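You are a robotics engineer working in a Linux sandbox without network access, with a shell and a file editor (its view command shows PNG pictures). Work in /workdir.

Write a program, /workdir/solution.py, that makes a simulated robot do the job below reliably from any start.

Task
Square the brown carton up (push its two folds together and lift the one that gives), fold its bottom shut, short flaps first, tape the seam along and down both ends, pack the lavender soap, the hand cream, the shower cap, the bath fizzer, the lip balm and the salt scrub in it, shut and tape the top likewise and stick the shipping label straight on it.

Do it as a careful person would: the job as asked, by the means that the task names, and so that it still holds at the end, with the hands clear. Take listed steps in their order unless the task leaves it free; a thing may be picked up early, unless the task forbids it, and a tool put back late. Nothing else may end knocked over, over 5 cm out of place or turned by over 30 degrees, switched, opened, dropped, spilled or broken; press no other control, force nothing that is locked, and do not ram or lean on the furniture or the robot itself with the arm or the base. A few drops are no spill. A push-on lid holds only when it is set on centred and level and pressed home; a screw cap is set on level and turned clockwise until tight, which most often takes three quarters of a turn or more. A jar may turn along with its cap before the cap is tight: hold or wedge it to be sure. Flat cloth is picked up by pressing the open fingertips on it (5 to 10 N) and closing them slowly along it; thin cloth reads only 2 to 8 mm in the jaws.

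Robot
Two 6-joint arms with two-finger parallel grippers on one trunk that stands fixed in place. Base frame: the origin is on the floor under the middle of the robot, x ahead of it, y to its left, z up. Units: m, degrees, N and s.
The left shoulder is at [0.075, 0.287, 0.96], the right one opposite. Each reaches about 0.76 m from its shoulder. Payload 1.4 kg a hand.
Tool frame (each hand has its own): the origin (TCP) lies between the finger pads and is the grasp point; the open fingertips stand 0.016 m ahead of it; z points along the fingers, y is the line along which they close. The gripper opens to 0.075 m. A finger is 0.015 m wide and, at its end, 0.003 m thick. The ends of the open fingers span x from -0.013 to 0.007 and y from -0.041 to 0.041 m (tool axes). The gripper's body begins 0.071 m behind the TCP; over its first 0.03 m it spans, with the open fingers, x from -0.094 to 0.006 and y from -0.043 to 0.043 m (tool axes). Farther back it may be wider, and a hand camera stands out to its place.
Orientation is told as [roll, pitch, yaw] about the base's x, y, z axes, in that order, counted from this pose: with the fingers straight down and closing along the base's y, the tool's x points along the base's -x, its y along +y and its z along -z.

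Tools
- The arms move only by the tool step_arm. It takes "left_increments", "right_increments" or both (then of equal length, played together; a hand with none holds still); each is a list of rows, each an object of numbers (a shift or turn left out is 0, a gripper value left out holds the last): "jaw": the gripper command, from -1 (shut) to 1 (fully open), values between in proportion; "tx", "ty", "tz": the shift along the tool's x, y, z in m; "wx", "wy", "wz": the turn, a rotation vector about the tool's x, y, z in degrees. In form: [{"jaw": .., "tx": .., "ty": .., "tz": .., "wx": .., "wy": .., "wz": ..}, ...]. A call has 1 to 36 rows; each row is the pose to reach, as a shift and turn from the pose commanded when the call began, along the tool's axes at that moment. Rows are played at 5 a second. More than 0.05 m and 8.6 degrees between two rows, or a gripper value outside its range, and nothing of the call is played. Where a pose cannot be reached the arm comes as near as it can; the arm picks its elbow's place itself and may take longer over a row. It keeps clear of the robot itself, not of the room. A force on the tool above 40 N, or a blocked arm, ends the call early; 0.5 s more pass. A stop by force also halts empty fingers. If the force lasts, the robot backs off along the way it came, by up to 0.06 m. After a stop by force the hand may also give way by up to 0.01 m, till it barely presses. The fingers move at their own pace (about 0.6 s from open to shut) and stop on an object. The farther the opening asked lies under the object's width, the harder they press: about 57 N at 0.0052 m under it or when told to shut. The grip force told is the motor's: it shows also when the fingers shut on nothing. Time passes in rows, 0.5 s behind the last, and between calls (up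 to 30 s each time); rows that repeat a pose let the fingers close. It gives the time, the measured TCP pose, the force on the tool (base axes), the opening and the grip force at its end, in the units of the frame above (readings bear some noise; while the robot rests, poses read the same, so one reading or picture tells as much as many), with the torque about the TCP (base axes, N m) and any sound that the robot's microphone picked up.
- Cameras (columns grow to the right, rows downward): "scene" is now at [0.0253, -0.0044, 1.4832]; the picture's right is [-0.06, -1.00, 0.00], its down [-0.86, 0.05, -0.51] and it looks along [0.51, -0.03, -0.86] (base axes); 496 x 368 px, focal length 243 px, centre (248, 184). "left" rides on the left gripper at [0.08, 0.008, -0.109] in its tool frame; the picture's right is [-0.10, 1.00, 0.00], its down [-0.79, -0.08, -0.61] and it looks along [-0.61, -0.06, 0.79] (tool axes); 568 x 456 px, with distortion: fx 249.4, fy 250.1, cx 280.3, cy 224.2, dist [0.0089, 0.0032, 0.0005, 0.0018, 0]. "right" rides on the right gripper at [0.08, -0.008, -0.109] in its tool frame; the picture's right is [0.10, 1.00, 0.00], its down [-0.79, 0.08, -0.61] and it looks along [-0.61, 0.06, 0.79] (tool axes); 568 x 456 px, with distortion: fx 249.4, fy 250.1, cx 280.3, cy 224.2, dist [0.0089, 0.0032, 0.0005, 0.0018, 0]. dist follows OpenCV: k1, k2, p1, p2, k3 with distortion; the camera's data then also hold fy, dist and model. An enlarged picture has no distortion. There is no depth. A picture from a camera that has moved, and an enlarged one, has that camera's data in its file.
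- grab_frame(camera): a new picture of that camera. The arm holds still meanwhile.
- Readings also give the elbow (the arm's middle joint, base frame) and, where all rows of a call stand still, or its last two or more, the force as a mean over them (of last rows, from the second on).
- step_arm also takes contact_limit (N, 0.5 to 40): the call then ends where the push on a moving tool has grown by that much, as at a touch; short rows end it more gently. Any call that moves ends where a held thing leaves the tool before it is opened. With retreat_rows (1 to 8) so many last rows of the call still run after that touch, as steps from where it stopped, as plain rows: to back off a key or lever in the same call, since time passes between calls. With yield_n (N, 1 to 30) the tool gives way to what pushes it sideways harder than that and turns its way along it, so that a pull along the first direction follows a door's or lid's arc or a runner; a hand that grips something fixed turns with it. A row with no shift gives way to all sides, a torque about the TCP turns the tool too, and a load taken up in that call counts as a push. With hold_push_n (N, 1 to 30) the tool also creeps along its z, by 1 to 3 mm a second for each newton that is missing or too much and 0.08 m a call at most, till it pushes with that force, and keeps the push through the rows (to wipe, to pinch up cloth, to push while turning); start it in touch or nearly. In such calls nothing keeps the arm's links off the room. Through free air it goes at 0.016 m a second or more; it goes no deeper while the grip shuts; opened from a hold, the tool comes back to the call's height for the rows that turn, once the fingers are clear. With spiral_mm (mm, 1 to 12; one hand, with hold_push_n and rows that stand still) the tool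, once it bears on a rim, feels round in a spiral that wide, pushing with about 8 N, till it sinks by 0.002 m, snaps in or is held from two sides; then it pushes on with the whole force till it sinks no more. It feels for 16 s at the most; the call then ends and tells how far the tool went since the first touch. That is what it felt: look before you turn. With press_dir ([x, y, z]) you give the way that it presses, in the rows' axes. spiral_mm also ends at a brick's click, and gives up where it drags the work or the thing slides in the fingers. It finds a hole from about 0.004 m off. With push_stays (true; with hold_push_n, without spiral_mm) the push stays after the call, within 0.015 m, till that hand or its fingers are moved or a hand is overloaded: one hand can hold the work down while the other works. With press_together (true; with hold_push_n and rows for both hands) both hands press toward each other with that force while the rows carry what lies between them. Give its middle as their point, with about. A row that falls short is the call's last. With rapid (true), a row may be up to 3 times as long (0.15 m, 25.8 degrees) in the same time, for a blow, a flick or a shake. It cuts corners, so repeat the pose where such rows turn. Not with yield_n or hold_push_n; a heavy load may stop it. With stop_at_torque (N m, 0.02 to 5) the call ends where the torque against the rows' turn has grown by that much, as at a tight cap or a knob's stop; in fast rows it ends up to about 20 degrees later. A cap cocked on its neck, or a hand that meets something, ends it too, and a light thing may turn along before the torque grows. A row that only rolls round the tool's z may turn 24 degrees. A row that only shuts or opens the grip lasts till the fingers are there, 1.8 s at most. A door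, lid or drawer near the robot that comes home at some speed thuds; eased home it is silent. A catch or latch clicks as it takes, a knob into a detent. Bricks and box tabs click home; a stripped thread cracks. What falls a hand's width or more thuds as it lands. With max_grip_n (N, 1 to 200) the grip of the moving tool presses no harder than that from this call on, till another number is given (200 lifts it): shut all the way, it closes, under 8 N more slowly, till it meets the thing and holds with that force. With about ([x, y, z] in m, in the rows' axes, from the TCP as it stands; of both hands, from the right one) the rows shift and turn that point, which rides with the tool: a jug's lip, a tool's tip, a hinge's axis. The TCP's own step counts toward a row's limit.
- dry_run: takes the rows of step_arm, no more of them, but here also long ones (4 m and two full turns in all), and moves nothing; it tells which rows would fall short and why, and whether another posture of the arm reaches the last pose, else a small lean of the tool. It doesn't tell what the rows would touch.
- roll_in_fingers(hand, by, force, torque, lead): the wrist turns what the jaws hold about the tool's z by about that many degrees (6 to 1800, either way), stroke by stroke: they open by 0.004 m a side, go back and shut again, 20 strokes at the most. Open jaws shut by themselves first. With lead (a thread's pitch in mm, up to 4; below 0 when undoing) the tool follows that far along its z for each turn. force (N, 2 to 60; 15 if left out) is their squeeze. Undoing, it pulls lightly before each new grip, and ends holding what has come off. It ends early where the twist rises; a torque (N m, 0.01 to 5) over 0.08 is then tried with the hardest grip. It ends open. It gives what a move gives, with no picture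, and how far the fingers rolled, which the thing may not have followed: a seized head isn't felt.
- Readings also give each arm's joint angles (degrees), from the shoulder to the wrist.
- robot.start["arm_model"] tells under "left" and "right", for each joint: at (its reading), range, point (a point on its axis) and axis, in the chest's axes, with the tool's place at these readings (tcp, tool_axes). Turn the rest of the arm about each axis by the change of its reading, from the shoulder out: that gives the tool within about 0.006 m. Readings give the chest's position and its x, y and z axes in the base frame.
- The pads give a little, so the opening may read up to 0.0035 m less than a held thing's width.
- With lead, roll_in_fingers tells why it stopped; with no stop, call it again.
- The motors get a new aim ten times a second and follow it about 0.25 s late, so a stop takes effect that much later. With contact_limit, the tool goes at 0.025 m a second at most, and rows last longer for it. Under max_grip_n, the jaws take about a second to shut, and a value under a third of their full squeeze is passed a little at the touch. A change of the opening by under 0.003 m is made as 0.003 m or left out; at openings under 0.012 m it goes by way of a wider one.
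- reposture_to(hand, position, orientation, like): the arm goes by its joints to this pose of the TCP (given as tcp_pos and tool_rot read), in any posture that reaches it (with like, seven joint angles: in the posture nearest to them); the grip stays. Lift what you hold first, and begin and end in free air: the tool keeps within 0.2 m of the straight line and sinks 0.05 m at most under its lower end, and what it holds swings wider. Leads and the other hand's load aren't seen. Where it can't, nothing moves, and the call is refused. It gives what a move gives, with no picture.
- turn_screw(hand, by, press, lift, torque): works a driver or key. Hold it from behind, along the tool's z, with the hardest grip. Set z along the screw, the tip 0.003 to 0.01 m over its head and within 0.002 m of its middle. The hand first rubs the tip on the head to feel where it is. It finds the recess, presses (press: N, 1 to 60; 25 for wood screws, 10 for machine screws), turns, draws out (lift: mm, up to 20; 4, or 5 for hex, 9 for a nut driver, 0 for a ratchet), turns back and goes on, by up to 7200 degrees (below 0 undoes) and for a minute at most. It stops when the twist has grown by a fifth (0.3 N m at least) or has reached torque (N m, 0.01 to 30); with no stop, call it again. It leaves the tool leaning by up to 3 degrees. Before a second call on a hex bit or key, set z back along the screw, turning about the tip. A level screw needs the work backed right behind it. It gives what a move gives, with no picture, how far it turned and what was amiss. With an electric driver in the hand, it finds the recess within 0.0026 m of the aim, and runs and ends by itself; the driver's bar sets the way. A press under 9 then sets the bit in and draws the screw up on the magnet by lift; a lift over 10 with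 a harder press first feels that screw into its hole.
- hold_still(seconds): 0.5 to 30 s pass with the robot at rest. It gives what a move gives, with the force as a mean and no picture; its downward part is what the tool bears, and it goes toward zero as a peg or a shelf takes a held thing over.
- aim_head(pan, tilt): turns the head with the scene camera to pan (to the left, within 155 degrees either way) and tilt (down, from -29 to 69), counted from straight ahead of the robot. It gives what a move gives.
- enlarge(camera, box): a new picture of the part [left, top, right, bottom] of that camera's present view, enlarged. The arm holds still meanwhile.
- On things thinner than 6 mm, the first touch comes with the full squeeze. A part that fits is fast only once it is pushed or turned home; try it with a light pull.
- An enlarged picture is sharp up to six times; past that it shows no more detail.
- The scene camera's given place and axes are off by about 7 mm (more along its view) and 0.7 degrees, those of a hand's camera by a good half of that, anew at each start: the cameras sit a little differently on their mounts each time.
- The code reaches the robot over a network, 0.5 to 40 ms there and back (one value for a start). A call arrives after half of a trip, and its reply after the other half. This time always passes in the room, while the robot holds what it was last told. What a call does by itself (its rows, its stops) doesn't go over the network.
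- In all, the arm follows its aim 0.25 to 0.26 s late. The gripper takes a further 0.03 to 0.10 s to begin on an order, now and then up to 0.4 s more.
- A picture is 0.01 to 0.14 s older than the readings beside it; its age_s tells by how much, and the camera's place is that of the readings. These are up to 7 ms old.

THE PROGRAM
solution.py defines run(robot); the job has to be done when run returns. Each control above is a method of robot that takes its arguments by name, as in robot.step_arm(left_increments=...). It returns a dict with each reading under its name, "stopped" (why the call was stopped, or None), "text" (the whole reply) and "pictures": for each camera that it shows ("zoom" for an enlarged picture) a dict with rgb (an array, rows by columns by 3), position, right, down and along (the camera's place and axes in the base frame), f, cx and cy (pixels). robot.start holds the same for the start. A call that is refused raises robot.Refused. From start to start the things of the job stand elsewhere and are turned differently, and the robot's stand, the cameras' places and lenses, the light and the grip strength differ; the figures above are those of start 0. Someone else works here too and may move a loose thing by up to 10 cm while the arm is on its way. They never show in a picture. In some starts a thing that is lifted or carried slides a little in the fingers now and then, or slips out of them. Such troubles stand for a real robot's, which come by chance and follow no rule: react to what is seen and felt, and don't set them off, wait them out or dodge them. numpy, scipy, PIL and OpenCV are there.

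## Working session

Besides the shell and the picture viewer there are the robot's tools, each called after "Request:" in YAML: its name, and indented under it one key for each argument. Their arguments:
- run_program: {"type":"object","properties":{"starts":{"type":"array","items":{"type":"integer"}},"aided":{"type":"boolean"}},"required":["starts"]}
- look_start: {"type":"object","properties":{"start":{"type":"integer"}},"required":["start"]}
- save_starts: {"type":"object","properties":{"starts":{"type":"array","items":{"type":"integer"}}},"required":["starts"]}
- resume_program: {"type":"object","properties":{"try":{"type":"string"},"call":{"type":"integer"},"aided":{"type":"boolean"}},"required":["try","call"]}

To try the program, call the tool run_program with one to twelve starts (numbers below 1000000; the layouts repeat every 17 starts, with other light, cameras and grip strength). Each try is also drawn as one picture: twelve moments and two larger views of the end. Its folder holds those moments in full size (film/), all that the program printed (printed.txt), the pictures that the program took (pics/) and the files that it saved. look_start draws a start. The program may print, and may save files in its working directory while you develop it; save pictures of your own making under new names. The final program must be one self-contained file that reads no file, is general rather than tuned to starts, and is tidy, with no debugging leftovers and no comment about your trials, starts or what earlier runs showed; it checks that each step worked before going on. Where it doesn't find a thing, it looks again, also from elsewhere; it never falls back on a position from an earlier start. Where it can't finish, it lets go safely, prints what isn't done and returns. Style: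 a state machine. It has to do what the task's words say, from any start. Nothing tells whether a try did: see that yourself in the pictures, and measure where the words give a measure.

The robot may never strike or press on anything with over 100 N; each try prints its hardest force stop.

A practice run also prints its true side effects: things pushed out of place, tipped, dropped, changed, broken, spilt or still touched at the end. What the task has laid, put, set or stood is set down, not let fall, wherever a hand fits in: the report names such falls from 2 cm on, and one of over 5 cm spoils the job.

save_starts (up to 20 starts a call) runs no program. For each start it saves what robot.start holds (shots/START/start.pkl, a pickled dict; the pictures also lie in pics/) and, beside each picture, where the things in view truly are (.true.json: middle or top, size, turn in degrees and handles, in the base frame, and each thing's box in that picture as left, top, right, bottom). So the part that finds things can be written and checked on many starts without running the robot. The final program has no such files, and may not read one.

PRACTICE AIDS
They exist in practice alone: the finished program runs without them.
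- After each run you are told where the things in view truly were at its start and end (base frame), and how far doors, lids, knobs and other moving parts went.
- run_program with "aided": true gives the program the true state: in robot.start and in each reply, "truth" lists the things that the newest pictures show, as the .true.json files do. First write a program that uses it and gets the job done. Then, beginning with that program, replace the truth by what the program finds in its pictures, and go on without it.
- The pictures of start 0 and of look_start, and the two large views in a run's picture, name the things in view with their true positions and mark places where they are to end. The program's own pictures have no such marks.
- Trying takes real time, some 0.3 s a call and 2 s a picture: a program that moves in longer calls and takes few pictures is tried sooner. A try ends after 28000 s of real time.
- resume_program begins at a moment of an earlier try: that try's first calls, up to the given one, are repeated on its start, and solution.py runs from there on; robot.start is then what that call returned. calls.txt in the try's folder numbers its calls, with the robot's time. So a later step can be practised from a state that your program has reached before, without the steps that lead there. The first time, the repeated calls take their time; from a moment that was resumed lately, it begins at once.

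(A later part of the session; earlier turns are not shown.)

```bash
cd /workdir; cat src/e_eyes.py src/e_fit.py src/e_shapes.py
```

```text
# ------------------------------------------------------------------- sight

class View:
    """A picture freed of distortion, the camera's pose, and the balls that stand for the arms in it."""

    def __init__(self, picture, T, arms):
        self.T, self.eye, self.arms = T, T[:3, 3], arms
        self.f, self.c = V(picture['f'], picture.get('fy', picture['f'])), V(picture['cx'], picture['cy']) - 0.5
        self.rgb, self.nearest, self.tints = np.ascontiguousarray(picture['rgb'], np.uint8), None, {}
        if 'dist' in picture:
            K = np.array([[self.f[0], 0, self.c[0]], [0, self.f[1], self.c[1]], [0, 0, 1]])
            maps = cv2.initUndistortRectifyMap(K, V(*picture['dist']), None, K, self.rgb.shape[1::-1], cv2.CV_32FC1)
            self.rgb = cv2.remap(self.rgb, *maps, cv2.INTER_CUBIC, borderMode=cv2.BORDER_REPLICATE)

    def pixel(self, P):
        d = (P - self.eye) @ self.T[:3, :3]
        return d[..., :2] / np.maximum(d[..., 2:], 0.01) * self.f + self.c

    def ray(self, uv):
        return np.c_[(uv - self.c) / self.f, np.ones(len(uv))] @ self.T[:3, :3].T

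    def shows(self, P, margin=0.007):
        """Which points lie in the picture and not behind an arm."""
        (O, r), d, uv = self.arms, P - self.eye, self.pixel(P)
        far, apart = np.linalg.norm(d, axis=1, keepdims=True), np.linalg.norm(O - self.eye, axis=1)
        t = d / far @ (O - self.eye).T
        behind = (apart ** 2 - t * t < (r + margin) ** 2) & (t > 0) & (t < far + r) & (apart > r + 0.03)
        return ~behind.any(1) & np.all((uv > 3) & (uv < V(*self.rgb.shape[1::-1]) - 4), 1)

    def edges(self):
        """For twelve directions, at twice the picture's size: the distance to the nearest edge that runs so, in eighths of a pixel."""
        if self.nearest is None:
            fine = cv2.resize(np.log(self.rgb.astype(np.float32) + 25), None, fx=2, fy=2, interpolation=cv2.INTER_CUBIC)
            fine = cv2.GaussianBlur(fine, (0, 0), 1.5)
            dx, dy = (cv2.Sobel(fine, -1, *d) / 4 for d in ((1, 0), (0, 1)))
            a, b = (cv2.GaussianBlur(m.mean(2), (0, 0), 1) for m in (dx * dx - dy * dy, 2 * dx * dy))
            steep, across = np.hypot(a, b) ** 0.5, np.arctan2(b, a) / 2
            least = max(0.011, 2.2 * np.median(steep))
            edge = cv2.Canny(*((steep * f(across) * 2e4).astype(np.int16) for f in (np.cos, np.sin)), least * 2e4, least * 3.5e4, L2gradient=True) > 0
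            maps = [cv2.distanceTransform(1 - (edge & (np.abs(wrap(np.degrees(across) + 90 - 15 * k, 180)) < 16)).astype(np.uint8), cv2.DIST_L2, 5) for k in range(12)]
            self.nearest = np.minimum(np.array(maps) * 4, 255).astype(np.uint8)
        return self.nearest

    def match(self, P, along, blur):
        """How well points on edges that run along given directions agree with the picture; blur is in metres."""
        nearest, uv = self.edges(), self.pixel(P)
        d = self.pixel(P + 0.002 * along) - uv
        k = np.rint(np.arctan2(d[..., 1], d[..., 0]) * 12 / np.pi).astype(int)
        u, v = (np.clip((uv[..., i] * 2 + 1).astype(int), 0, nearest.shape[2 - i] - 1) for i in (0, 1))
        width = max(1.2, blur * self.f[0] / np.linalg.norm(P.reshape(-1, 3)[::17].mean(0) - self.eye))
        bell = np.exp(-0.5 * (np.arange(256) / 8 / min(width, 14)) ** 2)
        return bell[nearest[k % 12, v, u]] - 0.4 * bell[nearest[(k + 6) % 12, v, u]]

    def tinted(self, P, paint, blur):
        """How much the picture has of a paint (hue, least saturation) round the points."""
        key = paint, max(1, round(blur * self.f[0] / np.linalg.norm(P.reshape(-1, 3)[0] - self.eye)))
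        if key not in self.tints:
            hue, saturation, light = cv2.cvtColor(self.rgb.astype(np.float32), cv2.COLOR_RGB2HSV).transpose(2, 0, 1)
            tint = np.clip((saturation - paint[1]) / 0.1, 0, 1) * np.exp(-(wrap(hue - paint[0]) / 24) ** 4) * (light > 35)
            self.tints[key] = cv2.GaussianBlur(tint, (0, 0), key[1])
        u, v = np.moveaxis(np.clip(self.pixel(P) + 0.5, 0, V(*self.rgb.shape[1::-1]) - 1).astype(int), -1, 0)
        return self.tints[key][v, u]

    def features(self):
        keys, signs = cv2.SIFT_create(1500, contrastThreshold=0.02).detectAndCompute(cv2.cvtColor(self.rgb, cv2.COLOR_RGB2GRAY), None)
        uv = np.array([k.pt for k in keys]) - 0.25
        ok = self.shows(self.eye + 3 * self.ray(uv), 0.012)
        return (uv[ok] - self.c) / self.f, np.sqrt(signs[ok] / signs[ok].sum(1, keepdims=True))


def given_pose(picture):
    R = np.column_stack([picture['right'], picture['down'], picture['along']])
    return pose(picture['position'], Rotation.from_matrix(R).as_matrix())


def nudge(v):
    return pose(v[:3], Rotation.from_rotvec(v[3:]).as_matrix())


def differ(A, B):
    """Shifts and turns from the poses B to the poses A."""
    return np.c_[A[:, :3, 3] - B[:, :3, 3], rotvec(A[:, :3, :3] @ B[:, :3, :3].transpose(0, 2, 1))].ravel()


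def find_tracks(found, P, slack):
    """Spots that show in three pictures or more: for each sighting its picture, its spot and its direction.

    The camera poses P may be off by the slack (radians)."""
    rays = [np.c_[xy, np.ones(len(xy))] @ T[:3, :3].T for (xy, _), T in zip(found, P)]
    rays = [(u / np.linalg.norm(u, axis=1, keepdims=True)).astype(np.float32) for u in rays]
    first, pairs = np.cumsum([0] + [len(u) for u in rays]), []
    for i, j in zip(*np.triu_indices(len(P), 1)):
        base = (P[j, :3, 3] - P[i, :3, 3]).astype(np.float32)
        if base.any():
            across = np.cross(base, rays[i])
            off = np.abs(across / np.linalg.norm(across, axis=1, keepdims=True) @ rays[j].T)
            possible = (off < slack) & (rays[j] @ base < (rays[i] @ base)[:, None] + slack * np.linalg.norm(base))
        else:
            possible = rays[i] @ rays[j].T > np.cos(0.004)
        alike = found[i][1] @ found[j][1].T * possible
        a, b = np.arange(len(alike)), alike.argmax(1)
        best, mutual = alike[a, b], alike.argmax(0)[b] == a
        alike[a, b] = 0
        ok = np.flatnonzero(mutual & (1 - best < 0.55 * (1 - np.maximum(alike.max(1), 0.84))))
        if slack > 0.05:
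            agree = cv2.findEssentialMat(found[i][0][ok], found[j][0][b[ok]], np.eye(3), cv2.RANSAC, 0.99, 0.004, 300)[1] if len(ok) >= 12 else None
            ok = ok[agree[:, 0] > 0] if agree is not None and agree.sum() >= 12 else ok[:0]
        if len(ok) >= 4:
            pairs.append(np.c_[first[i] + ok, first[j] + b[ok]])
    if len(pairs) < len(P):
        raise Trouble('the pictures have too little in common')
    pairs = np.concatenate(pairs)
    spot = connected_components(sparse.coo_matrix((np.ones(len(pairs)), pairs.T), (first[-1],) * 2), directed=False)[1]
    picture = np.repeat(np.arange(len(P)), np.diff(first))
    count, distinct = np.bincount(spot), np.bincount(np.unique(np.c_[spot, picture], axis=0)[:, 0])
    ok = ((count >= 3) & (count <= distinct * 1.2))[spot]
    return picture[ok], np.unique(spot[ok], return_inverse=True)[1], np.concatenate([xy for xy, _ in found])[ok]


def triangulate(P, spot, xy):
    ray = np.einsum('nij,nj->ni', P[:, :3, :3], np.c_[xy, np.ones(len(xy))])
    ray /= np.linalg.norm(ray, axis=1, keepdims=True)
    across = 1.0001 * np.eye(3) - ray[:, :, None] * ray[:, None]
    A, b = np.zeros((spot.max() + 1, 3, 3)), np.zeros((spot.max() + 1, 3, 1))
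    np.add.at(A, spot, across)
    np.add.at(b, spot, across @ P[:, :3, 3:] + 1e-4 * ray[..., None])
    return np.linalg.solve(A, b)[..., 0]


def adjust(model, x, spread, tolerances, camera, spot, xy):
    """Bundle adjustment: the errors x, of the given spread, for which the camera poses model(x) explain the sightings."""
    P, play = model(x), V(*[0.0008] * 3, *[0.0025] * 3)
    J = np.array([differ(model(x + 1e-4 * e), P) / 1e-4 for e in np.eye(len(x))]).T

    def spread_out(D, index):
        return sparse.bsr_matrix((D, index, np.arange(len(D) + 1))).tocsr()

    for k, tolerance in enumerate(tolerances):
        if k in (0, 3, 6, 9):
            points = triangulate(P[camera], spot, xy)
        R, d = P[camera, :3, :3], points[spot] - P[camera, :3, 3]
        q = np.einsum('nji,nj->ni', R, d)
        depth = np.maximum(q[:, 2:], 0.03)
        miss = np.linalg.norm(q[:, :2] / depth - xy, axis=1) * 250
        w = 400 / tolerance * (q[:, 2] > 0.03) / np.hypot(1, miss / tolerance)
        D = np.concatenate([np.tile(np.eye(2), (len(q), 1, 1)), -(q[:, :2] / depth)[..., None]], 2) * (w / depth[:, 0])[:, None, None]
        D, r = D @ R.transpose(0, 2, 1), ((q[:, :2] / depth - xy) * w[:, None]).ravel()
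        A, B = spread_out(np.concatenate([-D, np.cross(D, d[:, None])], 2), camera), spread_out(D, spot)
        A.resize(len(r), 6 * len(P))
        H = np.eye(3) * (30 / (np.linalg.norm(points - V(0.4, 0, 0.9), axis=1) + 0.3) ** 2)[:, None, None]
        np.add.at(H, spot, D.transpose(0, 2, 1) @ D)
        loose = differ(P, model(x)).reshape(-1, 6)
        tie = np.diag((play ** -2 / (1 + ((loose / play) ** 2).sum(1, keepdims=True) / 25)).ravel())
        H, W, e = spread_out(np.linalg.inv(H), np.arange(len(H))), A.T @ B, tie @ loose.ravel()
        normal = np.block([[(A.T @ A - W @ H @ W.T).toarray() + tie, -tie @ J], [-J.T @ tie, J.T @ tie @ J + np.diag(spread ** -2)]])
        step = -np.linalg.solve(normal, np.r_[A.T @ r - W @ (H @ (B.T @ r)) + e, x / spread ** 2 - J.T @ e])
        moves, x = step[:-len(x)], x + step[-len(x):]
        points -= (H @ (B.T @ r + W.T @ moves)).reshape(-1, 3)
        P = np.array([pose(T[:3, 3] + v[:3], nudge(v)[:3, :3] @ T[:3, :3]) for T, v in zip(P, moves.reshape(-1, 6))])
    log('   adjust', len(xy), 'median', np.median(miss).round(2), np.bincount(camera[miss < 1]), 'rest', (differ(P, model(x)).reshape(-1, 6).std(0) * 1000).round(1), mm(np.abs(loose[:, 3:]).max(1)))  # dev
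    if np.mean(miss < 1) < 0.5:
        raise Trouble('the pictures do not agree with one another')
    return x


# Postures, far apart, from which a hand's camera sees the table, and the order in which each arm takes them.
TOUR = V((50, -4, 80, 74, 117, 102), (28, 46, 53, 64, 99, 102), (24, -7, 165, -48, 94, 96), (53, -35, 111, 41, 132, -48),
         (10, 7, 155, -52, 82, -89), (-52, 15, 82, 41, 27, -86), (-8, 20, 94, 69, 30, -70), (54, 40, 79, 59, 160, -97),
         (44, 8, 61, 73, 76, 19), (-8, 3, 143, 12, 22, 97), (-91, -1, 128, 76, 22, 89), (-44, 15, 133, 71, 26, 21))
ORDER = {'left': range(12), 'right': (9, 11, 10, 1, 2, 0, 8, 5, 4, 3, 7, 6)}
ON_TABLE = [block(pose(), (0.1, -1, 0.6), (1.2, 1, 0.83)), block(pose(), (0.64, -1, 0.6), (1.2, 1, 1.05))]


class Eyes:
    """The three cameras. The head keeps still, so that what is found out about its pose stays true."""

    def __init__(self, g):
        self.g, self.mount = g, {}
        g.call('aim_head', pan=0, tilt=55)
        picture = g.call('grab_frame', camera='scene')['pictures']['scene']
        self.whole = View(picture, given_pose(picture), self.arms())

    def arms(self):
        return tuple(np.concatenate(parts) for parts in zip(*map(self.g.body, HANDS)))

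    def head(self, point, radius):
        """An enlarged picture of what lies within the radius of a point."""
        whole, size = self.whole, V(*self.whole.rgb.shape[1::-1])
        half = size / 2 * np.clip(2 * radius * whole.f[0] / ((point - whole.eye) @ whole.T[:3, 2]) / size[1], 0.2, 1)
        middle = np.clip(whole.pixel(point), half, size - half)
        picture = self.g.call('enlarge', camera='scene', box=[int(v) for v in (*(middle - half), *(middle + half))])['pictures']['zoom']
        return View(picture, whole.T, self.arms())

    def hand(self, h):
        picture = self.g.call('grab_frame', camera=h)['pictures'][h]
        mount = self.mount.setdefault(h, inv(self.g.read(h)) @ given_pose(picture))
        return View(picture, self.g.tcp(h) @ mount, self.arms())

    def calibrate(self):
        """Finds how far the joints' readings and the cameras' given poses are off, from pictures of the room."""
        g, shots = self.g, []
        for h in HANDS:
            g.travel(h, PARK[h], ON_TABLE)
        views = [self.head(V(0.5, 0, TABLE), 1)] + [self.head(V(x, y, TABLE), 0.24) for x, y in ((0.42, 0.4), (0.45, -0.3), (0.72, 0))]
        for k in range(len(TOUR)):
            g.swing({h: [ik(h, g.aim[h])[0], TOUR[ORDER[h][k]]] for h in HANDS}, rest=1)
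            views += [self.hand(h) for h in HANDS]
            shots += [(h, g.joints(h)) for h in HANDS]
        g.swing({h: [ik(h, g.aim[h])[0], ik(h, PARK[h])[0]] for h in HANDS})
        pickle.dump(([v.__dict__ for v in views], shots, self.mount), open('cal.pkl', 'wb'))  # dev
        self.solve(views, shots)

    def solve(self, views, shots):
        """The readings of a tool's place hold where it points down in the middle of its reach; that anchors the result."""
        usual = {h: ik(h, pose([0.4, 0.25 * s, 0.85], DOWN))[0] for h, s in SIDE.items()}

        def arm(h, errors):
            zero = np.degrees(errors[:6])
            shift = (fk(h, usual[h]) - fk(h, usual[h] + zero + FLEX * weight(h, usual[h])))[:3, 3] + 0.002 * Z + errors[12:]
            return shift, zero, self.mount[h] @ nudge(errors[6:12])

        def model(x):
            arms = {h: arm(h, errors) for h, errors in zip(HANDS, x[6:].reshape(2, -1))}
            return np.array([self.whole.T @ nudge(x[:6])] + [shifted(fk(h, q + arms[h][1]), arms[h][0]) @ arms[h][2] for h, q in shots])

        spread = V(*[0.012] * 3, *[0.015] * 3, *([0.015, 0.01, 0.01, 0.05, 0.04, 0.06] + [0.005] * 3 + [0.008] * 3 + [0.001] * 3) * 2)
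        found, x = [view.features() for view in views], 0 * spread
        camera = np.maximum(np.arange(len(views)) - (len(views) - len(shots) - 1), 0)
        for slack, tolerances in ((0.2, np.geomspace(20, 1, 12)), (0.016, np.geomspace(2, 0.6, 12))):
            picture, spot, xy = find_tracks(found, model(x)[camera], slack)
            x = adjust(model, x, spread, tolerances, camera[picture], spot, xy)
        self.whole.T = model(x)[0]
        self.whole.eye = self.whole.T[:3, 3]
        for h, errors in zip(HANDS, x[6:].reshape(2, -1)):
            shift, zero, self.mount[h] = arm(h, errors)
            self.g.correct(h, shift, zero)
        log('   calib head', mm(x[:3]), np.degrees(x[3:6]).round(2), *[f'{h} {mm(SHIFT[h])} {ZERO[h].round(2)} {mm(x[12 + 15 * k:15 + 15 * k])} {mm(x[18 + 15 * k:21 + 15 * k])}' for k, h in enumerate(HANDS)])  # dev


class Solid:
    """A box or an upright cylinder between two corners: points on its edges, the edges' directions, and its faces."""

    def __init__(self, lo, hi, round=False, step=0.009, frame=np.eye(4)):
        middle, half = (V(*lo) + V(*hi)) / 2, (V(*hi) - V(*lo)) / 2
        if round:
            a = np.linspace(0, 360, int(6.3 * half[0] / step) + 6, endpoint=False)
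            out = np.c_[cos(a), sin(a), 0 * a]
            P, D = np.r_[out + Z, out - Z], np.tile(np.cross(Z, out), (2, 1))
            N = np.r_[out, [Z, -Z]]
        else:
            counts = np.rint(2 * half / step).astype(int)
            rows = [(np.roll([(2 * i + 1) / n - 1, a, b], k), np.eye(3)[k]) for k, n in enumerate(counts) for i in range(n) for a in (-1, 1) for b in (-1, 1)]
            (P, D), N = np.array(rows).transpose(1, 0, 2), np.r_[np.eye(3), -np.eye(3)]
        self.points, self.along, self.normals = at(frame, middle + P * half), D @ frame[:3, :3].T, N @ frame[:3, :3].T
        self.offsets = self.normals @ at(frame, middle) + np.linalg.norm(N * half, axis=1) - 0.0006

    def hides(self, eye, P):
        """Which points lie in or behind it."""
        gap_to_face, rate = self.offsets - self.normals @ eye, (P - eye) @ self.normals.T + 1e-12
        enter = np.where(rate < 0, gap_to_face / rate, 0).max(1)
        return enter < np.minimum(np.where(rate > 0, gap_to_face / rate, 1).min(1), 1)


class Shape:
    """A thing made of solids. frames(x) places them for rows x of its measures, which begin with x, y and heading.

    Its size is about its radius; the paint, if it has a telling one, is a hue and the least saturation."""

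    def __init__(self, solids, size, paint=None, frames=None, z=TABLE):
        self.solids, self.size, self.paint, self.z = solids, size, paint, z
        self.frames = frames or (lambda x: np.repeat(flat(*x.T[:3], z + x[:, 3:].sum(1))[:, None], len(solids), 1))
        self.count = sum(len(s.points) for s in solids)

    def points(self, x, keep=None):
        parts = np.split(np.ones(self.count, bool) if keep is None else keep, np.cumsum([len(s.points) for s in self.solids])[:-1])
        frames = self.frames(x).transpose(1, 0, 3, 2)
        return (np.concatenate([s.points[k] @ F[:, :3, :3] + F[:, 3:, :3] for s, k, F in zip(self.solids, parts, frames)], 1),
                np.concatenate([s.along[k] @ F[:, :3, :3] for s, k, F in zip(self.solids, parts, frames)], 1))

    def middle(self, x):
        return self.points(x[None])[0][0].mean(0)

    def hides(self, x, eye, P):
        return np.any([s.hides(at(inv(F), eye), at(inv(F), P)) for s, F in zip(self.solids, self.frames(x[None])[0])], 0)

    def visible(self, view, x, others=()):
        """The points that show past the arms and the other things; with None for these, all that face the camera."""
        P = self.points(x[None])[0][0]
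        keep = ~np.any([shape.hides(y, view.eye, P) for shape, y in [(self, x), *(others or ())]], 0)
        if others is not None:
            keep[keep] = view.shows(P[keep])
        return keep

    def agreement(self, view, rows, keep, blur):
        P, along = self.points(rows, keep)
        edges = view.match(P, along, blur).mean(1)
        if self.paint is None:
            return edges
        return 0.75 * edges + 0.5 * np.minimum(view.tinted(P + 0.15 * (P.mean(1, keepdims=True) - P), self.paint, blur).mean(1), 0.5)

    def scores(self, views, rows, x, blur, others=(), most=400):
        """For rows of measures near x: the sum of the agreement of the points that show; and how many these are."""
        total, count = np.zeros(len(rows)), 0
        for view in views:
            keep = self.visible(view, x, others)
            shown = keep.sum()
            if shown:
                keep[np.random.default_rng(0).permutation(np.flatnonzero(keep))[most:]] = False
                total += shown * np.concatenate([self.agreement(view, rows[k:k + 500], keep, blur) for k in range(0, len(rows), 500)])
            count += shown
        return total, count

    def rate(self, views, x, others=()):
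        """How much speaks for the measures x, their mean agreement with the pictures, and the number of points that show."""
        total, count = self.scores(views, x[None], x, 0.0012, others, self.count)
        return total[0] - 0.15 * count, total[0] / max(count, 1), count

    def refine(self, views, x, spread, others=(), blur=0.006):
        """Draws measures round x again and again, each time closer about the best ones."""
        rng, centre, width = np.random.default_rng(0), x, spread
        for blur in np.geomspace(blur, 0.001, 9):
            rows = x + width * rng.normal(size=(60 + 25 * np.count_nonzero(spread), len(x)))
            total, count = self.scores(views, rows, x, blur, others, 300)
            total -= 0.15 * (((rows - centre) / (spread + 1e-9)) ** 2).sum(1)
            best = rows[np.argsort(-total)[:len(rows) // 12]]
            x, width = best.mean(0), 0.7 * best.std(0) + 0.35 * width
        return x

    def search(self, views, x, reach, spread=(), others=(), tries=4):
        """The best fit within the reach (x, y, heading) of x; the spread is that of its further measures."""
        step = 0.012 * min(1, self.size / 0.06) * V(1, 1, 70 / self.size)
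        xs, ys, turns = (np.arange(-int(r / s), int(r / s) + 1) * s for r, s in zip(reach, step))
        moves, middle = np.stack(np.meshgrid(xs, ys, 0), -1).reshape(-1, 3), self.middle(x)
        if self.paint and len(moves) > 200:
            moves = moves[np.argsort(-sum(view.tinted(middle + moves, self.paint, self.size / 2) for view in views))[:200]]
        groups, wide = [], max(reach[:2]) > 0.05
        for group in np.array_split(turns, 1 + int(reach[2] / 15)):
            rows = x + np.pad((moves[:, None] + group[:, None] * Z).reshape(-1, 3), ((0, 0), (0, len(x) - 3)))
            total, count = self.scores(views, rows, np.r_[x[:2], x[2] + group.mean(), x[3:]], step[0] / 2, None if wide else others, 130)
            groups.append((rows, total / max(count, 1)))
        (rows, total), found = map(np.concatenate, zip(*groups)), []
        for _ in range(min(tries, len(rows))):
            best = rows[total.argmax()]
            total[np.all(np.abs(rows - best)[:, :3] < 1.6 * step, 1)] = -np.inf
            found.append(self.refine(views, best, np.r_[0.6 * step * (V(*reach) > 0), spread, np.zeros(len(x))][:len(x)], others, step[0] / 2))
        return max(found, key=lambda y: self.rate(views, y, others)[0])


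LYING, STANDING, SIDEWAYS, UPRIGHT = range(4)


def carton_frames(way, x):
    """Frames of the walls and flaps. The measures: x, y, heading, the angle between the walls, the four flaps at the upper
    (or near) end, and the four at the other. A lying carton's frame is in the middle of its lowest wall."""
    angle, zero = x[:, 3], np.zeros(len(x))
    side = HALF[1] * cos(angle), HALF[1] * sin(angle)
    if way == LYING:
        B = flat(zero, -side[0], 0, CARD + side[1]) @ pose(R=np.column_stack([Y, -Z, -X]))
    else:
        B = {STANDING: pose(Z * (WALL / 2 + FLAP)), SIDEWAYS: pose(Z * (HALF[0] + CARD), spin(1, 90)), UPRIGHT: pose(Z * (RIM - WALL / 2))}[way]
    walls = [flat(HALF[0], 0, angle - 90, 0), flat(*side, 90, 0), flat(-HALF[0], 0, angle + 90, 0), flat(-side[0], -side[1], 270, 0)]
    walls = (flat(*x.T[:3]) @ B)[:, None] @ np.stack(walls, 1)
    hinges = np.tile(np.eye(4), (len(x), 8, 1, 1))
    hinges[:, :, :3, :3] = np.repeat([np.eye(3), spin(0, 180)], 4, 0) @ spin(1, -x[:, 4:])
    hinges[:, :, 0, 3], hinges[:, :, 2, 3] = CARD / 2, np.outer([1, -1], [SHORT_WALL / 2, WALL / 2] * 2).ravel()
    return np.concatenate([walls, np.tile(walls, (1, 2, 1, 1)) @ hinges], 1)


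SHORT_WALL = 0.094
PANELS = [Solid((0, -w, -h / 2), (CARD, w, h / 2), step=0.011) for w, h in [(HALF[1], SHORT_WALL), (HALF[0], WALL)] * 2]
PANELS += [Solid((-CARD / 2, -w, 0), (CARD / 2, w, FLAP), step=0.011) for w in [HALF[1] - 0.004, HALF[0] - 0.0005] * 4]
CARTON = {way: Shape(PANELS, 0.15, frames=lambda x, way=way: carton_frames(way, x)) for way in range(4)}
GUN = Shape([Solid((-0.157, 0.006, -0.024), (-0.05, 0.113, 0.0245), True, 0.006), Solid((-0.1415, 0.0215, 0), (-0.0655, 0.0975, 0.026), True, 0.006),
             Solid((-0.292, 0.0225, -0.014), (-0.163, 0.0415, 0.015), step=0.005), Solid((-0.0115, -0.0115, -0.025), (0.0115, 0.0115, 0.025), True, 0.006)],
            0.2, (355, 0.28), z=TABLE + 0.029)
FEEDER = Shape([Solid((-0.023, -0.059, 0), (0.082, 0.059, 0.074)), Solid((-0.0575, -0.0385, 0.075), (0.057, 0.0385, 0.0765), step=0.006)], 0.08)
TRAY = Shape([Solid((-0.11, -0.135, 0), (0.11, 0.135, 0.01))], 0.15)
LEAFLET = Shape([Solid((0, -0.21, 0), (0.002, 0.21, 0.282), step=0.012, frame=pose(R=spin(1, 20)))], 0.2)
```

```bash
cd /workdir; cat src/f_flaps.py src/g_tape.py src/h_flip.py src/i_pack.py src/j_label.py
```

```text
def crease_short(g, h, S, rim, which, other, skew):
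    """A hand's fingertips bend a short flap well past square, so that it stays more than half shut.

    They start apart, which turns a skewed end wall square before the flap's corners can catch on the long flaps."""
    steps = (-22 - skew, -12, -3, 5, 13, 22, 32, 45, 60, 75, 90, 105, 119, 131)
    frames = [flap_frame(S, rim, which, a) for a in steps]
    points = [at(F, [0.005, np.interp(a, [60, 100], [-0.036, 0]), 0.054]) for a, F in zip(steps, frames)]

    def angles(a):
        return (a, 0, other, 0) if which == FAR else (other, 0, a, 0)

    def off_face(k, R):
        y = R[:, :, 1] @ frames[max(k, 2)][:3, :3]
        return (steps[k] < 50) * ((y[:, 0] / 0.2) ** 2 + (np.maximum(np.abs(y[:, 2]) - 0.35, 0) / 0.1) ** 2)

    scenes = [carton_blocks(S, rim, angles(max(a, -10) + (20 if a < 50 else 5))) for a in steps]
    path = trace(h, points, scenes, [g.body(OTHER[h])], width=0.03, cost_of=off_face)
    for k in range(8):
        y, n = path[k][:3, 1], frames[max(k, 2)][:3, 0]
        path[k] = about(path[k], points[k], np.cross(n, y), np.degrees(np.arcsin(y @ n)))
    check(h, path[:8], width=0.04, other=g.body(OTHER[h]))  # dev
    g.travel(h, path[0], carton_blocks(S, rim, angles(0), solid=True), width=0.04)
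    for a, b in ((1, 3), (3, 5), (5, 8), (8, 11), (11, 14)):
        if a == 8:
            g.grip(h, 0)
        g.follow({h: path[a:b]}, hold=[OTHER[h]])
        g.show(steps[b - 1], F=S); g.snap(at(S, Z * rim))  # dev
    g.relax(h)
    g.relax(OTHER[h])
    g.move({h: [shifted(T, points[-1] * (1, 1, 0) - p * (1, 1, 0)) for T, p in zip(path[11:5:-1], points[11:5:-1])]}, v=0.1)


def bar(S, rim, up=0.0, lean=8, y=0.022):
    """The left tool with the slanting edge of its shut fingers lying along the seam."""
    R = S[:3, :3] @ spin(0, -lean) @ axes([cos(50), 0, -sin(50)], x=Z)
    return tip(at(S, [0.058, y, rim + up]), R)


def release(g, h):
    """Lets go of a pinched flap and draws the fingers off it."""
    g.relax(h)
    g.grip(h, 0.035)
    T = g.aim[h]
    ends = [shifted(about(T, tip_of(T), T[:3, 1], deg), Z * 0.04) for deg in range(-30, 31, 5)]
    best = choose(h, [[blend(T, E, 0.5), E] for E in ends], [[]], 0.035, g.body(OTHER[h]), np.abs(np.linspace(-0.3, 0.3, 13)))
    g.move({h: ends[best]}, v=0.08)


NOTCH = V(-0.03, 0, -0.016)   # on the slanting edge of the shut fingers
SWING = {8: 18, 16: 18, 24: 15, 33: 11, 42: 8, 52: 6, 64: 5, 75: 5, 86: 5}   # a long flap's angles, and the force at each


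def edge_path(S, rim, which, x, start, azimuth, lean):
    """Tool poses that come down on a long flap's edge with the fingers' slanting edge and swing it shut."""
    R, path = spin(2, azimuth) @ spin(0, lean) @ axes([-cos(48), 0, -sin(48)], x=Z), []
    for a in (start, *SWING):
        edge = at(flap_frame(S, rim, which, a), [CARD / 2, x if which == RIGHT else -x, FLAP + 0.001])
        path.append(pose(edge, flap_frame(S, rim, which, max(-10, a - 80))[:3, :3] @ R) @ pose(-NOTCH))
    return [shifted(path[0], 0.035 * Z), shifted(path[0], 0.008 * Z)] + path


def plan_edge(h, S, rim, which, start, places, other, angles):
    keys = [(x, az, lean) for x in places for az in range(-60, 61, 5) for lean in range(-30, 31, 10)]
    options = [edge_path(S, rim, which, x, start, az, lean) for x, az, lean in keys]
    cost = V(*[(az / 150) ** 2 + (lean / 80) ** 2 for _, az, lean in keys])
    return options[choose(h, [P[:9] for P in options], [carton_blocks(S, rim, angles)], other=other, cost=cost)]


def crease_long(g, h, path, midway=lambda: None):
    """Bends a long flap flat and lets it come back. The force is steep, so that the light carton neither slides nor tips."""
    g.follow({h: path[1]}, v=0.06)
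    g.settle(h)
    for T, (deg, force) in zip(path[2:], [(0, 12), *SWING.items()]):
        g.push[h] = -force * Z
        g.move({h: T}, v=0.05)
        if deg == 52:
            midway()
        if deg in (24, 52, 86): g.show(deg, F=S_[0]); g.snap(tip_of(T))  # dev
    g.push[h] = np.zeros(3)
    g.move({h: path[-2:5:-1] + [shifted(path[6], Z * up) for up in (0.01, 0.04)]}, v=0.06)


def face_arc(S, rim, which, x, start, reach=0.054):
    """The way of a fingertip that presses a creased long flap flat."""
    along = x if which == RIGHT else -x
    return np.array([at(flap_frame(S, rim, which, a), [0.006, along, reach]) for a in np.linspace(start - 16, 90, 7)])


def shut_long(g, S, rim, start, keep_clear):
    """Presses both long flaps flat and leaves the right hand on them, with a finger on each."""
    turns = [S[:3, :3] @ spin(2, across) @ spin(1, lean) @ DOWN for across in range(30, 56, 5) for lean in range(-50, -19, 5)]
    options, arc = [], face_arc(S, rim, RIGHT, 0.055, start) + 0.004 * Z
    for R in turns:
        y = R[:, 1] * np.sign(R[:, 1] @ S[:3, 1])
        width = min(0.075, 0.042 / (y @ S[:3, 1]))
        options.append([tip(p + y * (width + 0.003) / 2, R) for p in arc])
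    best = choose('right', options, [[block(S, (-0.115, -0.08, 0), (0.115, 0.08, rim))]], 0.06, keep_clear)
    right, width = options[best], min(0.075, 0.042 / abs(turns[best][:, 1] @ S[:3, 1]))
    log(S[:3, :3].T @ turns[best], width)  # dev
    scenes = [carton_blocks(S, rim, (None, a + 8, None, start)) for a in np.linspace(start, 90, 7)]
    left = trace('left', face_arc(S, rim, LEFT, -0.05, start), scenes, [arm_at('right', right[-1], width)])
    blocks = carton_blocks(S, rim, (None, start, None, start), True)
    g.travel('left', left[0], blocks, width=0)
    g.settle('left')
    g.move({'left': left[1:]}, v=0.05)
    g.push['left'] = -9 * Z
    g.follow({'left': [left[-1]] * 2})
    g.show('L2', F=S); g.snap(at(S, Z * rim))  # dev
    g.travel('right', right[0], carton_blocks(S, rim, (None, 90, None, start), True), width=width)
    g.settle('right')
    g.move({'right': right[1:]}, v=0.05)
    g.push['right'] = -15 * Z
    g.follow({'right': [right[-1]] * 2})
    g.show('both', F=S); g.snap(at(S, Z * rim))  # dev
    g.relax('left')
    g.move({'left': shifted(g.aim['left'], 0.05 * Z)}, v=0.06)
    g.follow({'right': [right[-1]] * 2})


def pinch(g, h, S, rim, which, places, blocks):
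    """Takes hold of a standing long flap, to keep the carton in place."""
    F = flap_frame(S, rim, which, 0)
    spots = [at(F, [CARD / 2, x if which == RIGHT else -x, FLAP - 0.025]) for x in places]
    turns = [F[:3, :3] @ spin(0, slope) @ spin(2, flip) @ DOWN for slope in range(-50, 51, 10) for flip in (90, -90)]
    options = [[tip(spot + Z * up, R) for up in (0.04, 0)] for R in turns for spot in spots]
    above, hold = options[choose(h, options, [blocks], 0.04, g.body(OTHER[h]))]
    g.travel(h, above, blocks, width=0.04)
    g.follow({h: [above, hold]}, v=0.05)
    g.grip(h, 0)
    if not 0.0015 < g.width(h) < 0.007:
        raise Trouble('the flap is not between the fingers')
    g.relax(h)
    g.push[h] = -3 * Z




def drag_standing(g, S, goal):
    """The right hand, which holds a long flap, slides the carton along the table."""
    held = inv(S) @ g.aim['right']
    g.push['right'] = np.zeros(3)
    g.follow({'right': [blend(S, goal, s) @ held for s in (0.25, 0.5, 0.75, 1, 1)]}, v=0.05, w=20, most=5)
    g.relax('right')
    g.push['right'] = -3 * Z


def crease_longs(g, S, rim, look, blocks):
    """The left fingers hold both short flaps down till the right long flap is over them; then the left one is bent, too."""
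    carton = blocks + carton_blocks(S, rim, (65, 0, 65, -10), True)
    path = plan_edge('right', S, rim, RIGHT, -10, (0.05, 0.065, 0.08), arm_at('left', bar(S, rim)), [None] * 4)
    g.travel('right', path[0], carton, width=0)
    g.travel('left', bar(S, rim, 0.05, 10, 0.015), carton, width=0)
    g.follow({'left': [bar(S, rim, 0.03, 8, 0.018), bar(S, rim, 0.01), bar(S, rim, -0.008)]}, v=0.05)
    g.show('bar', F=S); g.snap(at(S, Z * rim))  # dev
    out = [bar(S, rim, 0.01, 10), bar(S, rim, 0.04, 15, 0.025), bar(S, rim, 0.08, 25, 0.04), bar(S, rim, 0.12, 35, 0.06)]
    crease_long(g, 'right', path, lambda: g.move({'left': out}, v=0.08))
    g.travel('right', ASIDE['right'], blocks + carton_blocks(S, rim, (90, 0, 90, 30), True))
    S = look()
    path = plan_edge('left', S, rim, LEFT, 0, (-0.04, 0, 0.04), g.body('right'), [None, None, None, 30])
    g.travel('left', path[0], blocks + carton_blocks(S, rim, (90, 0, 90, 30), True), width=0)
    crease_long(g, 'left', path)
ROLLER = 0.012             # radius; the gun's frame lies in its middle, x from the handle to the nose, y toward the roll
ROLL = V(-0.105, 0.058, 0)
GUN_HALF, GUN_MASS = 0.029, 0.42


def gun_blocks(G):
    return [block(G, (-0.29, 0.025, -0.018), (-0.15, 0.047, 0.018)), block(G, (-0.16, 0.003, -GUN_HALF), (-0.05, 0.113, GUN_HALF)),
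            block(G, (-0.06, -0.013, -GUN_HALF), (0.013, 0.04, GUN_HALF))]


GUN_BALLS = np.array([(0, 0, z, 0.016) for z in (-0.015, 0.015)] + [(-0.04, 0.025, 0, 0.03), (*ROLL, 0.06)] + [(x, 0.036, 0, 0.02) for x in (-0.21, -0.245, -0.275)])


def gun_grasp(roll=180, pitch=0):
    """The left tool on the gun's handle, in the gun's frame; for taping its camera is toward the nose."""
    return pose([-0.18 if roll else -0.235, 0.036, -0.005], spin(1, -pitch) @ spin(2, roll) @ DOWN)


def gun_load(grasp):
    T = inv(grasp)
    return Load(np.c_[at(T, GUN_BALLS[:, :3]), GUN_BALLS[:, 3]], GUN_MASS, at(T, [-0.11, 0.045, 0]), T[:3, 3])


def take_gun(g, G, grasp, blocks):
    T = G @ grasp
    g.travel('left', shifted(T, 0.07 * Z), blocks + gun_blocks(G), width=0.05)
    g.follow({'left': [shifted(T, 0.035 * Z), T]}, v=0.06)
    g.settle('left')
    g.grip('left', 0, rows=5)
    g.show('gun', ['left'])  # dev
    g.load['left'] = gun_load(grasp)
    g.move({'left': shifted(T, 0.04 * Z)}, v=0.06)


def lay_gun(g, G, grasp):
    T = G @ grasp
    g.follow({'left': [shifted(T, 0.02 * Z), shifted(T, 0.008 * Z)]}, v=0.05)
    g.load['left'], g.bias['left'] = EMPTY, np.zeros(6)
    g.move({'left': T}, v=0.03, rest=1)
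    g.grip('left', 0.05)
    g.move({'left': shifted(T, 0.07 * Z)}, v=0.08)


def gun_pose(S, x, z, tilt):
    """The gun over the seam with its roller at x, z; with no tilt it points straight down."""
    return S @ pose([x, 0, z], spin(1, tilt) @ np.column_stack([-Z, -X, Y]))


class Roller:
    """Leads the gun's roller over the faces of the carton S; places are (x, z, tilt) in the carton's frame."""

    def __init__(self, g, S, grasp):
        self.g, self.S, self.grasp, self.free = g, S, grasp, np.zeros(6)

    def pose(self, x, z, tilt):
        return gun_pose(self.S, x, z, tilt) @ self.grasp

    def hover(self, *places):
        self.g.forget('left')
        self.g.bias['left'] = self.free
        self.g.move({'left': [self.pose(*p) for p in places]}, v=0.05, w=25)
        self.g.settle('left', near=0.003)
        self.free = self.g.bias['left']
        self.g.show(('hover', places[-1]), F=S_[0])  # dev

    def roll(self, places, normal, force, pull=1.0):
        g, R = self.g, self.S[:3, :3]
        g.push['left'], g.drag['left'] = -force * R @ V(normal[0], 0, normal[1]), pull * R @ V(normal[1], 0, -normal[0])
        for p in places:
            g.follow({'left': self.pose(*p)}, v=0.08, w=25, most=5)
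            g.show(np.round(p, 3), F=S_[0])  # dev
            if abs(R @ V(normal[1], 0, -normal[0]) @ g.error('left')) > 0.018:
                raise Trouble('the roller is caught')

    def land(self, place, normal, force):
        """Presses on a face and takes the place where it is felt for the true one."""
        self.roll([place] * 2, normal, force, 0)
        n = self.S[:3, :3] @ V(normal[0], 0, normal[1])
        off = n @ self.g.error('left')
        if abs(off) > 0.025 or -n @ self.g.force('left') < 0:
            raise Trouble('the roller does not meet the carton')
        self.S, self.g.bias['left'] = shifted(self.S, -off * n), self.free


def tape(g, S, rim, grasp, leg=0.05):
    """Lays tape up the near end, along the seam and down the far end, and cuts it."""
    end, top, low = HALF[0] + CARD + ROLLER, rim + CARD + ROLLER, rim - leg
    gun = Roller(g, S, grasp)
    gun.hover((-end - 0.018, low, 0))
    gun.land((-end, low, 0), (-1, 0), 4)
    gun.roll([(-end, z, 0) for z in ((low + rim) / 2 - 0.008, rim - 0.018)], (-1, 0), 4)
    gun.roll([(-end, rim - 0.006, 0)], (-1, 0), 2.5)
    gun.hover((-end + 0.003, top, 0), (-0.108, top + 0.002, 0))
    gun.land((-0.105, top, 0), (0, 1), 4)
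    gun.roll([(x, top, 0) for x in (-0.088, -0.07)], (0, 1), 6)
    gun.roll([(-0.07, top, 0)], (0, 1), 6, 0)
    step_aside(g, S, rim)
    gun.roll([(x, top, a) for x, a in ((-0.04, 8), (-0.01, 19), (0.02, 30), (0.05, 42), (0.075, 52), (0.098, 62))], (0, 1), 6)
    gun.roll([(0.106, top, 62)], (0, 1), 2.5)
    gun.hover((end + 0.002, top - 0.003, 62), (end + 0.004, rim - 0.016, 62))
    gun.land((end, rim - 0.016, 62), (1, 0), 3)
    low = rim - 0.052
    gun.roll([(end, z, 62) for z in (rim - 0.035, low, low)], (1, 0), 4)
    for out, tilt in ((0.002, 50), (0.005, 40), (0.008, 33)):
        gun.roll([(end + out, low, tilt)], (1, 0), 4)
        if 'snap' in g.last['text']:
            break
    gun.hover((end + 0.035, low, tilt), (end + 0.04, rim + 0.05, 35))


def step_aside(g, S, rim):
    """The right hand leaves the seam to the roller and holds the carton down beside it."""
    lane = [block(S, (-0.3, -GUN_HALF, rim + 0.02), (0.4, 0.1, 0.6)), block(S, (-0.115, -0.08, 0), (0.115, 0.08, rim))]
    now = g.aim['right'][:3, :3]
    options = [[tip(at(S, [0.01, -0.058, rim + 0.008]), R)] for R in POSTURES]
    T = options[choose('right', options, [lane], cost=(3 - (POSTURES * now).sum((1, 2))) / 2)][0]
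    g.relax('right')
    g.move({'right': shifted(g.aim['right'], 0.025 * Z)}, v=0.06)
    g.move({'right': shifted(T, 0.025 * Z)}, v=0.1, width={'right': 0})
    g.follow({'right': shifted(T, 0.006 * Z)}, v=0.05)
    g.push['right'] = -15 * Z
    g.follow({'right': [T, T]}, v=0.04)


SQUEEZE = 13


def body_frame(S, pitch):
    """The middle of the walls of a carton with a shut bottom: it stands on its open flaps at pitch 0 and upright at 180."""
    corners = np.array([[x, 0, z] for x in (-HALF[0] - CARD, HALF[0] + CARD) for z in (-WALL / 2 - FLAP, WALL / 2 + CARD)])
    return S @ pose(-Z * (corners @ spin(1, pitch).T)[:, 2].min(), spin(1, pitch))


def body_block(B):
    return block(B, (-0.114, -0.079, -0.126), (0.114, 0.079, 0.054))


def clasp(B, h, roll, lean):
    """A tool with both its open fingertips on a long wall."""
    R = spin(1, roll) @ axes(-SIDE[h] * Y, x=Z) @ spin(1, lean)
    return B @ tip(SIDE[h] * (HALF[1] + CARD) * Y - 0.01 * Z, R) @ pose(-0.007 * np.sign(lean) * X)


def carry(g, start, goal, pitch, tilt, blocks):
    """Both hands take the carton by its long walls and slide it to the goal, or tip it back by tilt and set it down there.

    Fingertips grip only where they stand nearly square on the wall. The left ones do so for tipping; the right ones are a pivot."""
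    shares = np.linspace(0, 1, 10 if tilt else 4)
    way = [body_frame(blend(start, goal, s), pitch + tilt * s) for s in shares]
    if tilt:
        way, shares = [way[0], *(shifted(B, 0.012 * Z) for B in way), way[-1]], np.r_[0, shares, 1]
    grips = {}
    for h in HANDS:
        leans = (-12, 12) if tilt and h == 'left' else (-30, -22, -12, 12, 22, 35, 50)
        keys = [(roll, a, b) for roll in range(0, 360, 10) for a in leans for b in leans if a * b > 0]
        options = np.array([[clasp(B, h, roll, a + (b - a) * s) for B, s in zip(way, shares)] for roll, a, b in keys])
        swing = np.abs(np.diff(ik(h, options)[0], axis=1)).max((1, 2))
        upright = np.abs(options[:, 0, 2, 1]) * (tilt == 0)
        grips[h] = options[choose(h, options, [blocks + [body_block(B)] for B in way], 0.05, cost=swing / 100 + upright / 2)]

    def press(k, off, force, v):
        for h in HANDS:
            g.push[h] = -SIDE[h] * force * way[k][:3, 1]
        g.move({h: shifted(grips[h][k], way[k][:3, 1] * SIDE[h] * off) for h in HANDS}, v=v, w=15)
        g.show(k, F=way[k])  # dev
        return (g.force('right') - g.force('left')) @ way[k][:3, 1] / 2

    for h in HANDS:
        g.travel(h, shifted(grips[h][0], way[0][:3, 1] * SIDE[h] * 0.03), blocks + [body_block(way[0])], width=0.05)
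    g.follow({h: [shifted(grips[h][0], way[0][:3, 1] * SIDE[h] * off) for off in (0.015, 0.005)] for h in HANDS}, v=0.05)
    depth = next((d for d in (0, 0.004, 0.008, 0.012) if press(0, -d, SQUEEZE, 0.025) > 0.75 * SQUEEZE), None)
    held = depth is not None
    for k in range(1, len(way)):
        held = held and press(k, -depth, SQUEEZE, 0.05) > 0.4 * SQUEEZE
        if k % 3 == 1: in_hand(g, way[k])  # dev
    g.relax(*HANDS)
    g.move({h: shifted(g.aim[h], way[-1][:3, 1] * SIDE[h] * 0.035) for h in HANDS}, v=0.04)
    if not held:
        raise Trouble('the carton has slipped from between the hands')



PAD = V(0, 0, 0.008)
TRAY_FLOOR = TABLE + 0.004


class Good:
    """One of the things to pack. Its slot is x, y, z in the carton; it is held ahead of its middle, by a tool with a pitch."""

    def __init__(self, name, paint, size, ways, slot, ahead, pitch):
        self.name, self.size, self.ways, self.slot, self.ahead, self.pitch = name, V(*size), ways, V(*slot), ahead, pitch
        self.corners = np.array([[x, y, z] for x in (-1, 1) for y in (-1, 1) for z in (-1, 1)]) * self.size / 2
        self.shape = Shape([Solid(-self.size / 2, self.size / 2, ways > 4, 0.004)], size[0] / 2 + 0.005, paint, z=TRAY_FLOOR + size[2] / 2)

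    def block(self, G):
        return block(G, -self.size / 2, self.size / 2)


# The camera has room in the carton only while the fingers are in its far half; at the near end it stays outside, over the flap.
GOODS = [Good('lavender soap', (270, 0.17), (0.075, 0.048, 0.028), 2, (-0.004, -0.028, 0), 0.022, 10),
         Good('hand cream', (345, 0.15), (0.1, 0.032, 0.03), 2, (0.025, 0.034, 0), 0.008, 18),
         Good('shower cap', (220, 0.22), (0.06, 0.045, 0.026), 2, (0.072, -0.028, 0), -0.012, 38),
         Good('bath fizzer', (18, 0.6), (0.042, 0.042, 0.036), 4, (-0.075, -0.03, 0), 0, -5),
         Good('lip balm', (118, 0.12), (0.04, 0.04, 0.02), 24, (0.008, -0.026, 0.028), 0, 5),
         Good('salt scrub', (177, 0.2), (0.048, 0.048, 0.036), 24, (-0.068, 0.028, 0), 0, -5)]


def way_in(S, P, good, load):
    """Tool poses from over the upright carton to a little above the pose P inside it."""
    walls = [block(S @ flat(0, 0, 90 * k, 0), (HALF[k % 2], -0.09 - 0.03 * (k % 2), 0), (HALF[k % 2] + 0.02, 0.09 + 0.03 * (k % 2), RIM + FLAP)) for k in range(4)]
    low = 0.042 - good.slot[2] / 2
    ups, shares = np.linspace(RIM + FLAP + 0.012 - good.slot[2], low + 0.012, 4), (1, 0.6, 0.2, 0)
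    keys = [(more, back) for more in range(0, 41, 5) for back in (-0.02, 0, 0.02, 0.04)]
    options = [[shifted(about(P, P[:3, 3], S[:3, 1], -more * s), S[:3, :3] @ V(-back * s, -good.slot[1] / 2, up)) for up, s in zip(ups, shares)]
               for more, back in keys]
    hand = np.r_[hand_balls(good.size[1]), load.balls]
    best = choose('right', options, [walls], hand=hand, cost=V(*[more / 200 + abs(back) for more, back in keys]))
    log('   way', keys[best], ik('right', np.array(options[best] + [P]))[1].round())  # dev
    return options[best] + [shifted(P, low * Z)]


def pack(g, good, G, S, blocks):
    """The right hand takes the good from its pose G and sets it down in the carton S."""
    wide, top = good.size[1], good.size[2] / 2
    keys = [(360 * k / good.ways, lean, good.pitch + more) for k in range(good.ways) for lean in (-16, -8, 0, 8, 16) for more in range(-16, 25, 8)]
    grasps = [pose(spin(2, way) @ V(good.ahead, 0, top - 0.01), spin(2, way) @ spin(0, lean) @ spin(1, -pitch) @ DOWN) @ pose(-PAD) for way, lean, pitch in keys]
    cost = V(*[(lean / 25) ** 2 + ((pitch - good.pitch) / 35) ** 2 for _, lean, pitch in keys])
    carton = carton_blocks(S, RIM, (0, 0, 0, 0), solid=True)
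    opening = min(0.075, wide + 0.022)
    best = choose('right', [[shifted(G @ T, Z * up) for up in (0, 0.06)] for T in grasps], [blocks + carton], opening, cost=cost)
    T, held = G @ grasps[best], inv(pose([good.ahead, 0, top - 0.01], spin(1, -keys[best][2]) @ DOWN) @ pose(-PAD))
    log(good.name, keys[best])  # dev
    g.travel('right', shifted(T, 0.06 * Z), blocks + carton + [good.block(G)], width=opening)
    g.follow({'right': shifted(T, 0.028 * Z)}, v=0.08)
    g.follow({'right': T}, v=0.06)
    g.settle('right', near=0.002)
    g.grip('right', 0, rows=7, max_grip_n=12)
    g.show('grip', ['right'], F=G)  # dev
    if abs(g.width('right') - wide) > 0.008:
        g.grip('right', opening)
        g.move({'right': shifted(T, 0.06 * Z)}, v=0.08)
        raise Trouble(f'the {good.name} is not between the fingers')
    g.load['right'] = Load(np.c_[at(held, good.corners), np.full(8, 0.005)], 0.06)
    g.move({'right': shifted(T, 0.06 * Z)}, v=0.08)
    R = spin(0, 10 * np.sign(good.slot[1])) @ spin(1, -good.pitch) @ DOWN
    spot = good.slot + Z * FLOOR - R @ held[:3, 3]
    spot[2] = good.slot[2] + FLOOR - (at(held, good.corners) @ R.T)[:, 2].min()
    P = S @ pose(spot, R)
    way = way_in(S, P, good, g.load['right'])
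    g.travel('right', way[0], blocks + carton)
    g.follow({'right': way[:-1]}, v=0.1)
    g.follow({'right': way[-1]}, v=0.06)
    g.settle('right')
    g.show('over', ['right'], F=S); g.snap(at(S, Z * .1))  # dev
    g.move({'right': shifted(P, 0.002 * Z)}, v=0.025, contact_limit=4)
    g.show('down', ['right'], F=S); g.snap(at(S, Z * .1))  # dev
    g.load['right'] = EMPTY
    g.grip('right', wide + 0.007, max_grip_n=200)
    g.move({'right': [shifted(g.aim['right'], 0.025 * Z)] + way[:0:-1]}, v=0.08)
    g.move({'right': way[0]})


LABEL = V(0.057, 0.038)    # half its length and width; its frame has x from the free end to the end on the feeder


def label_grasp(pitch, up):
    return tip([0.016 - LABEL[0], 0, -0.003], axes([cos(pitch), 0, -sin(pitch)], y=up * Z))
```

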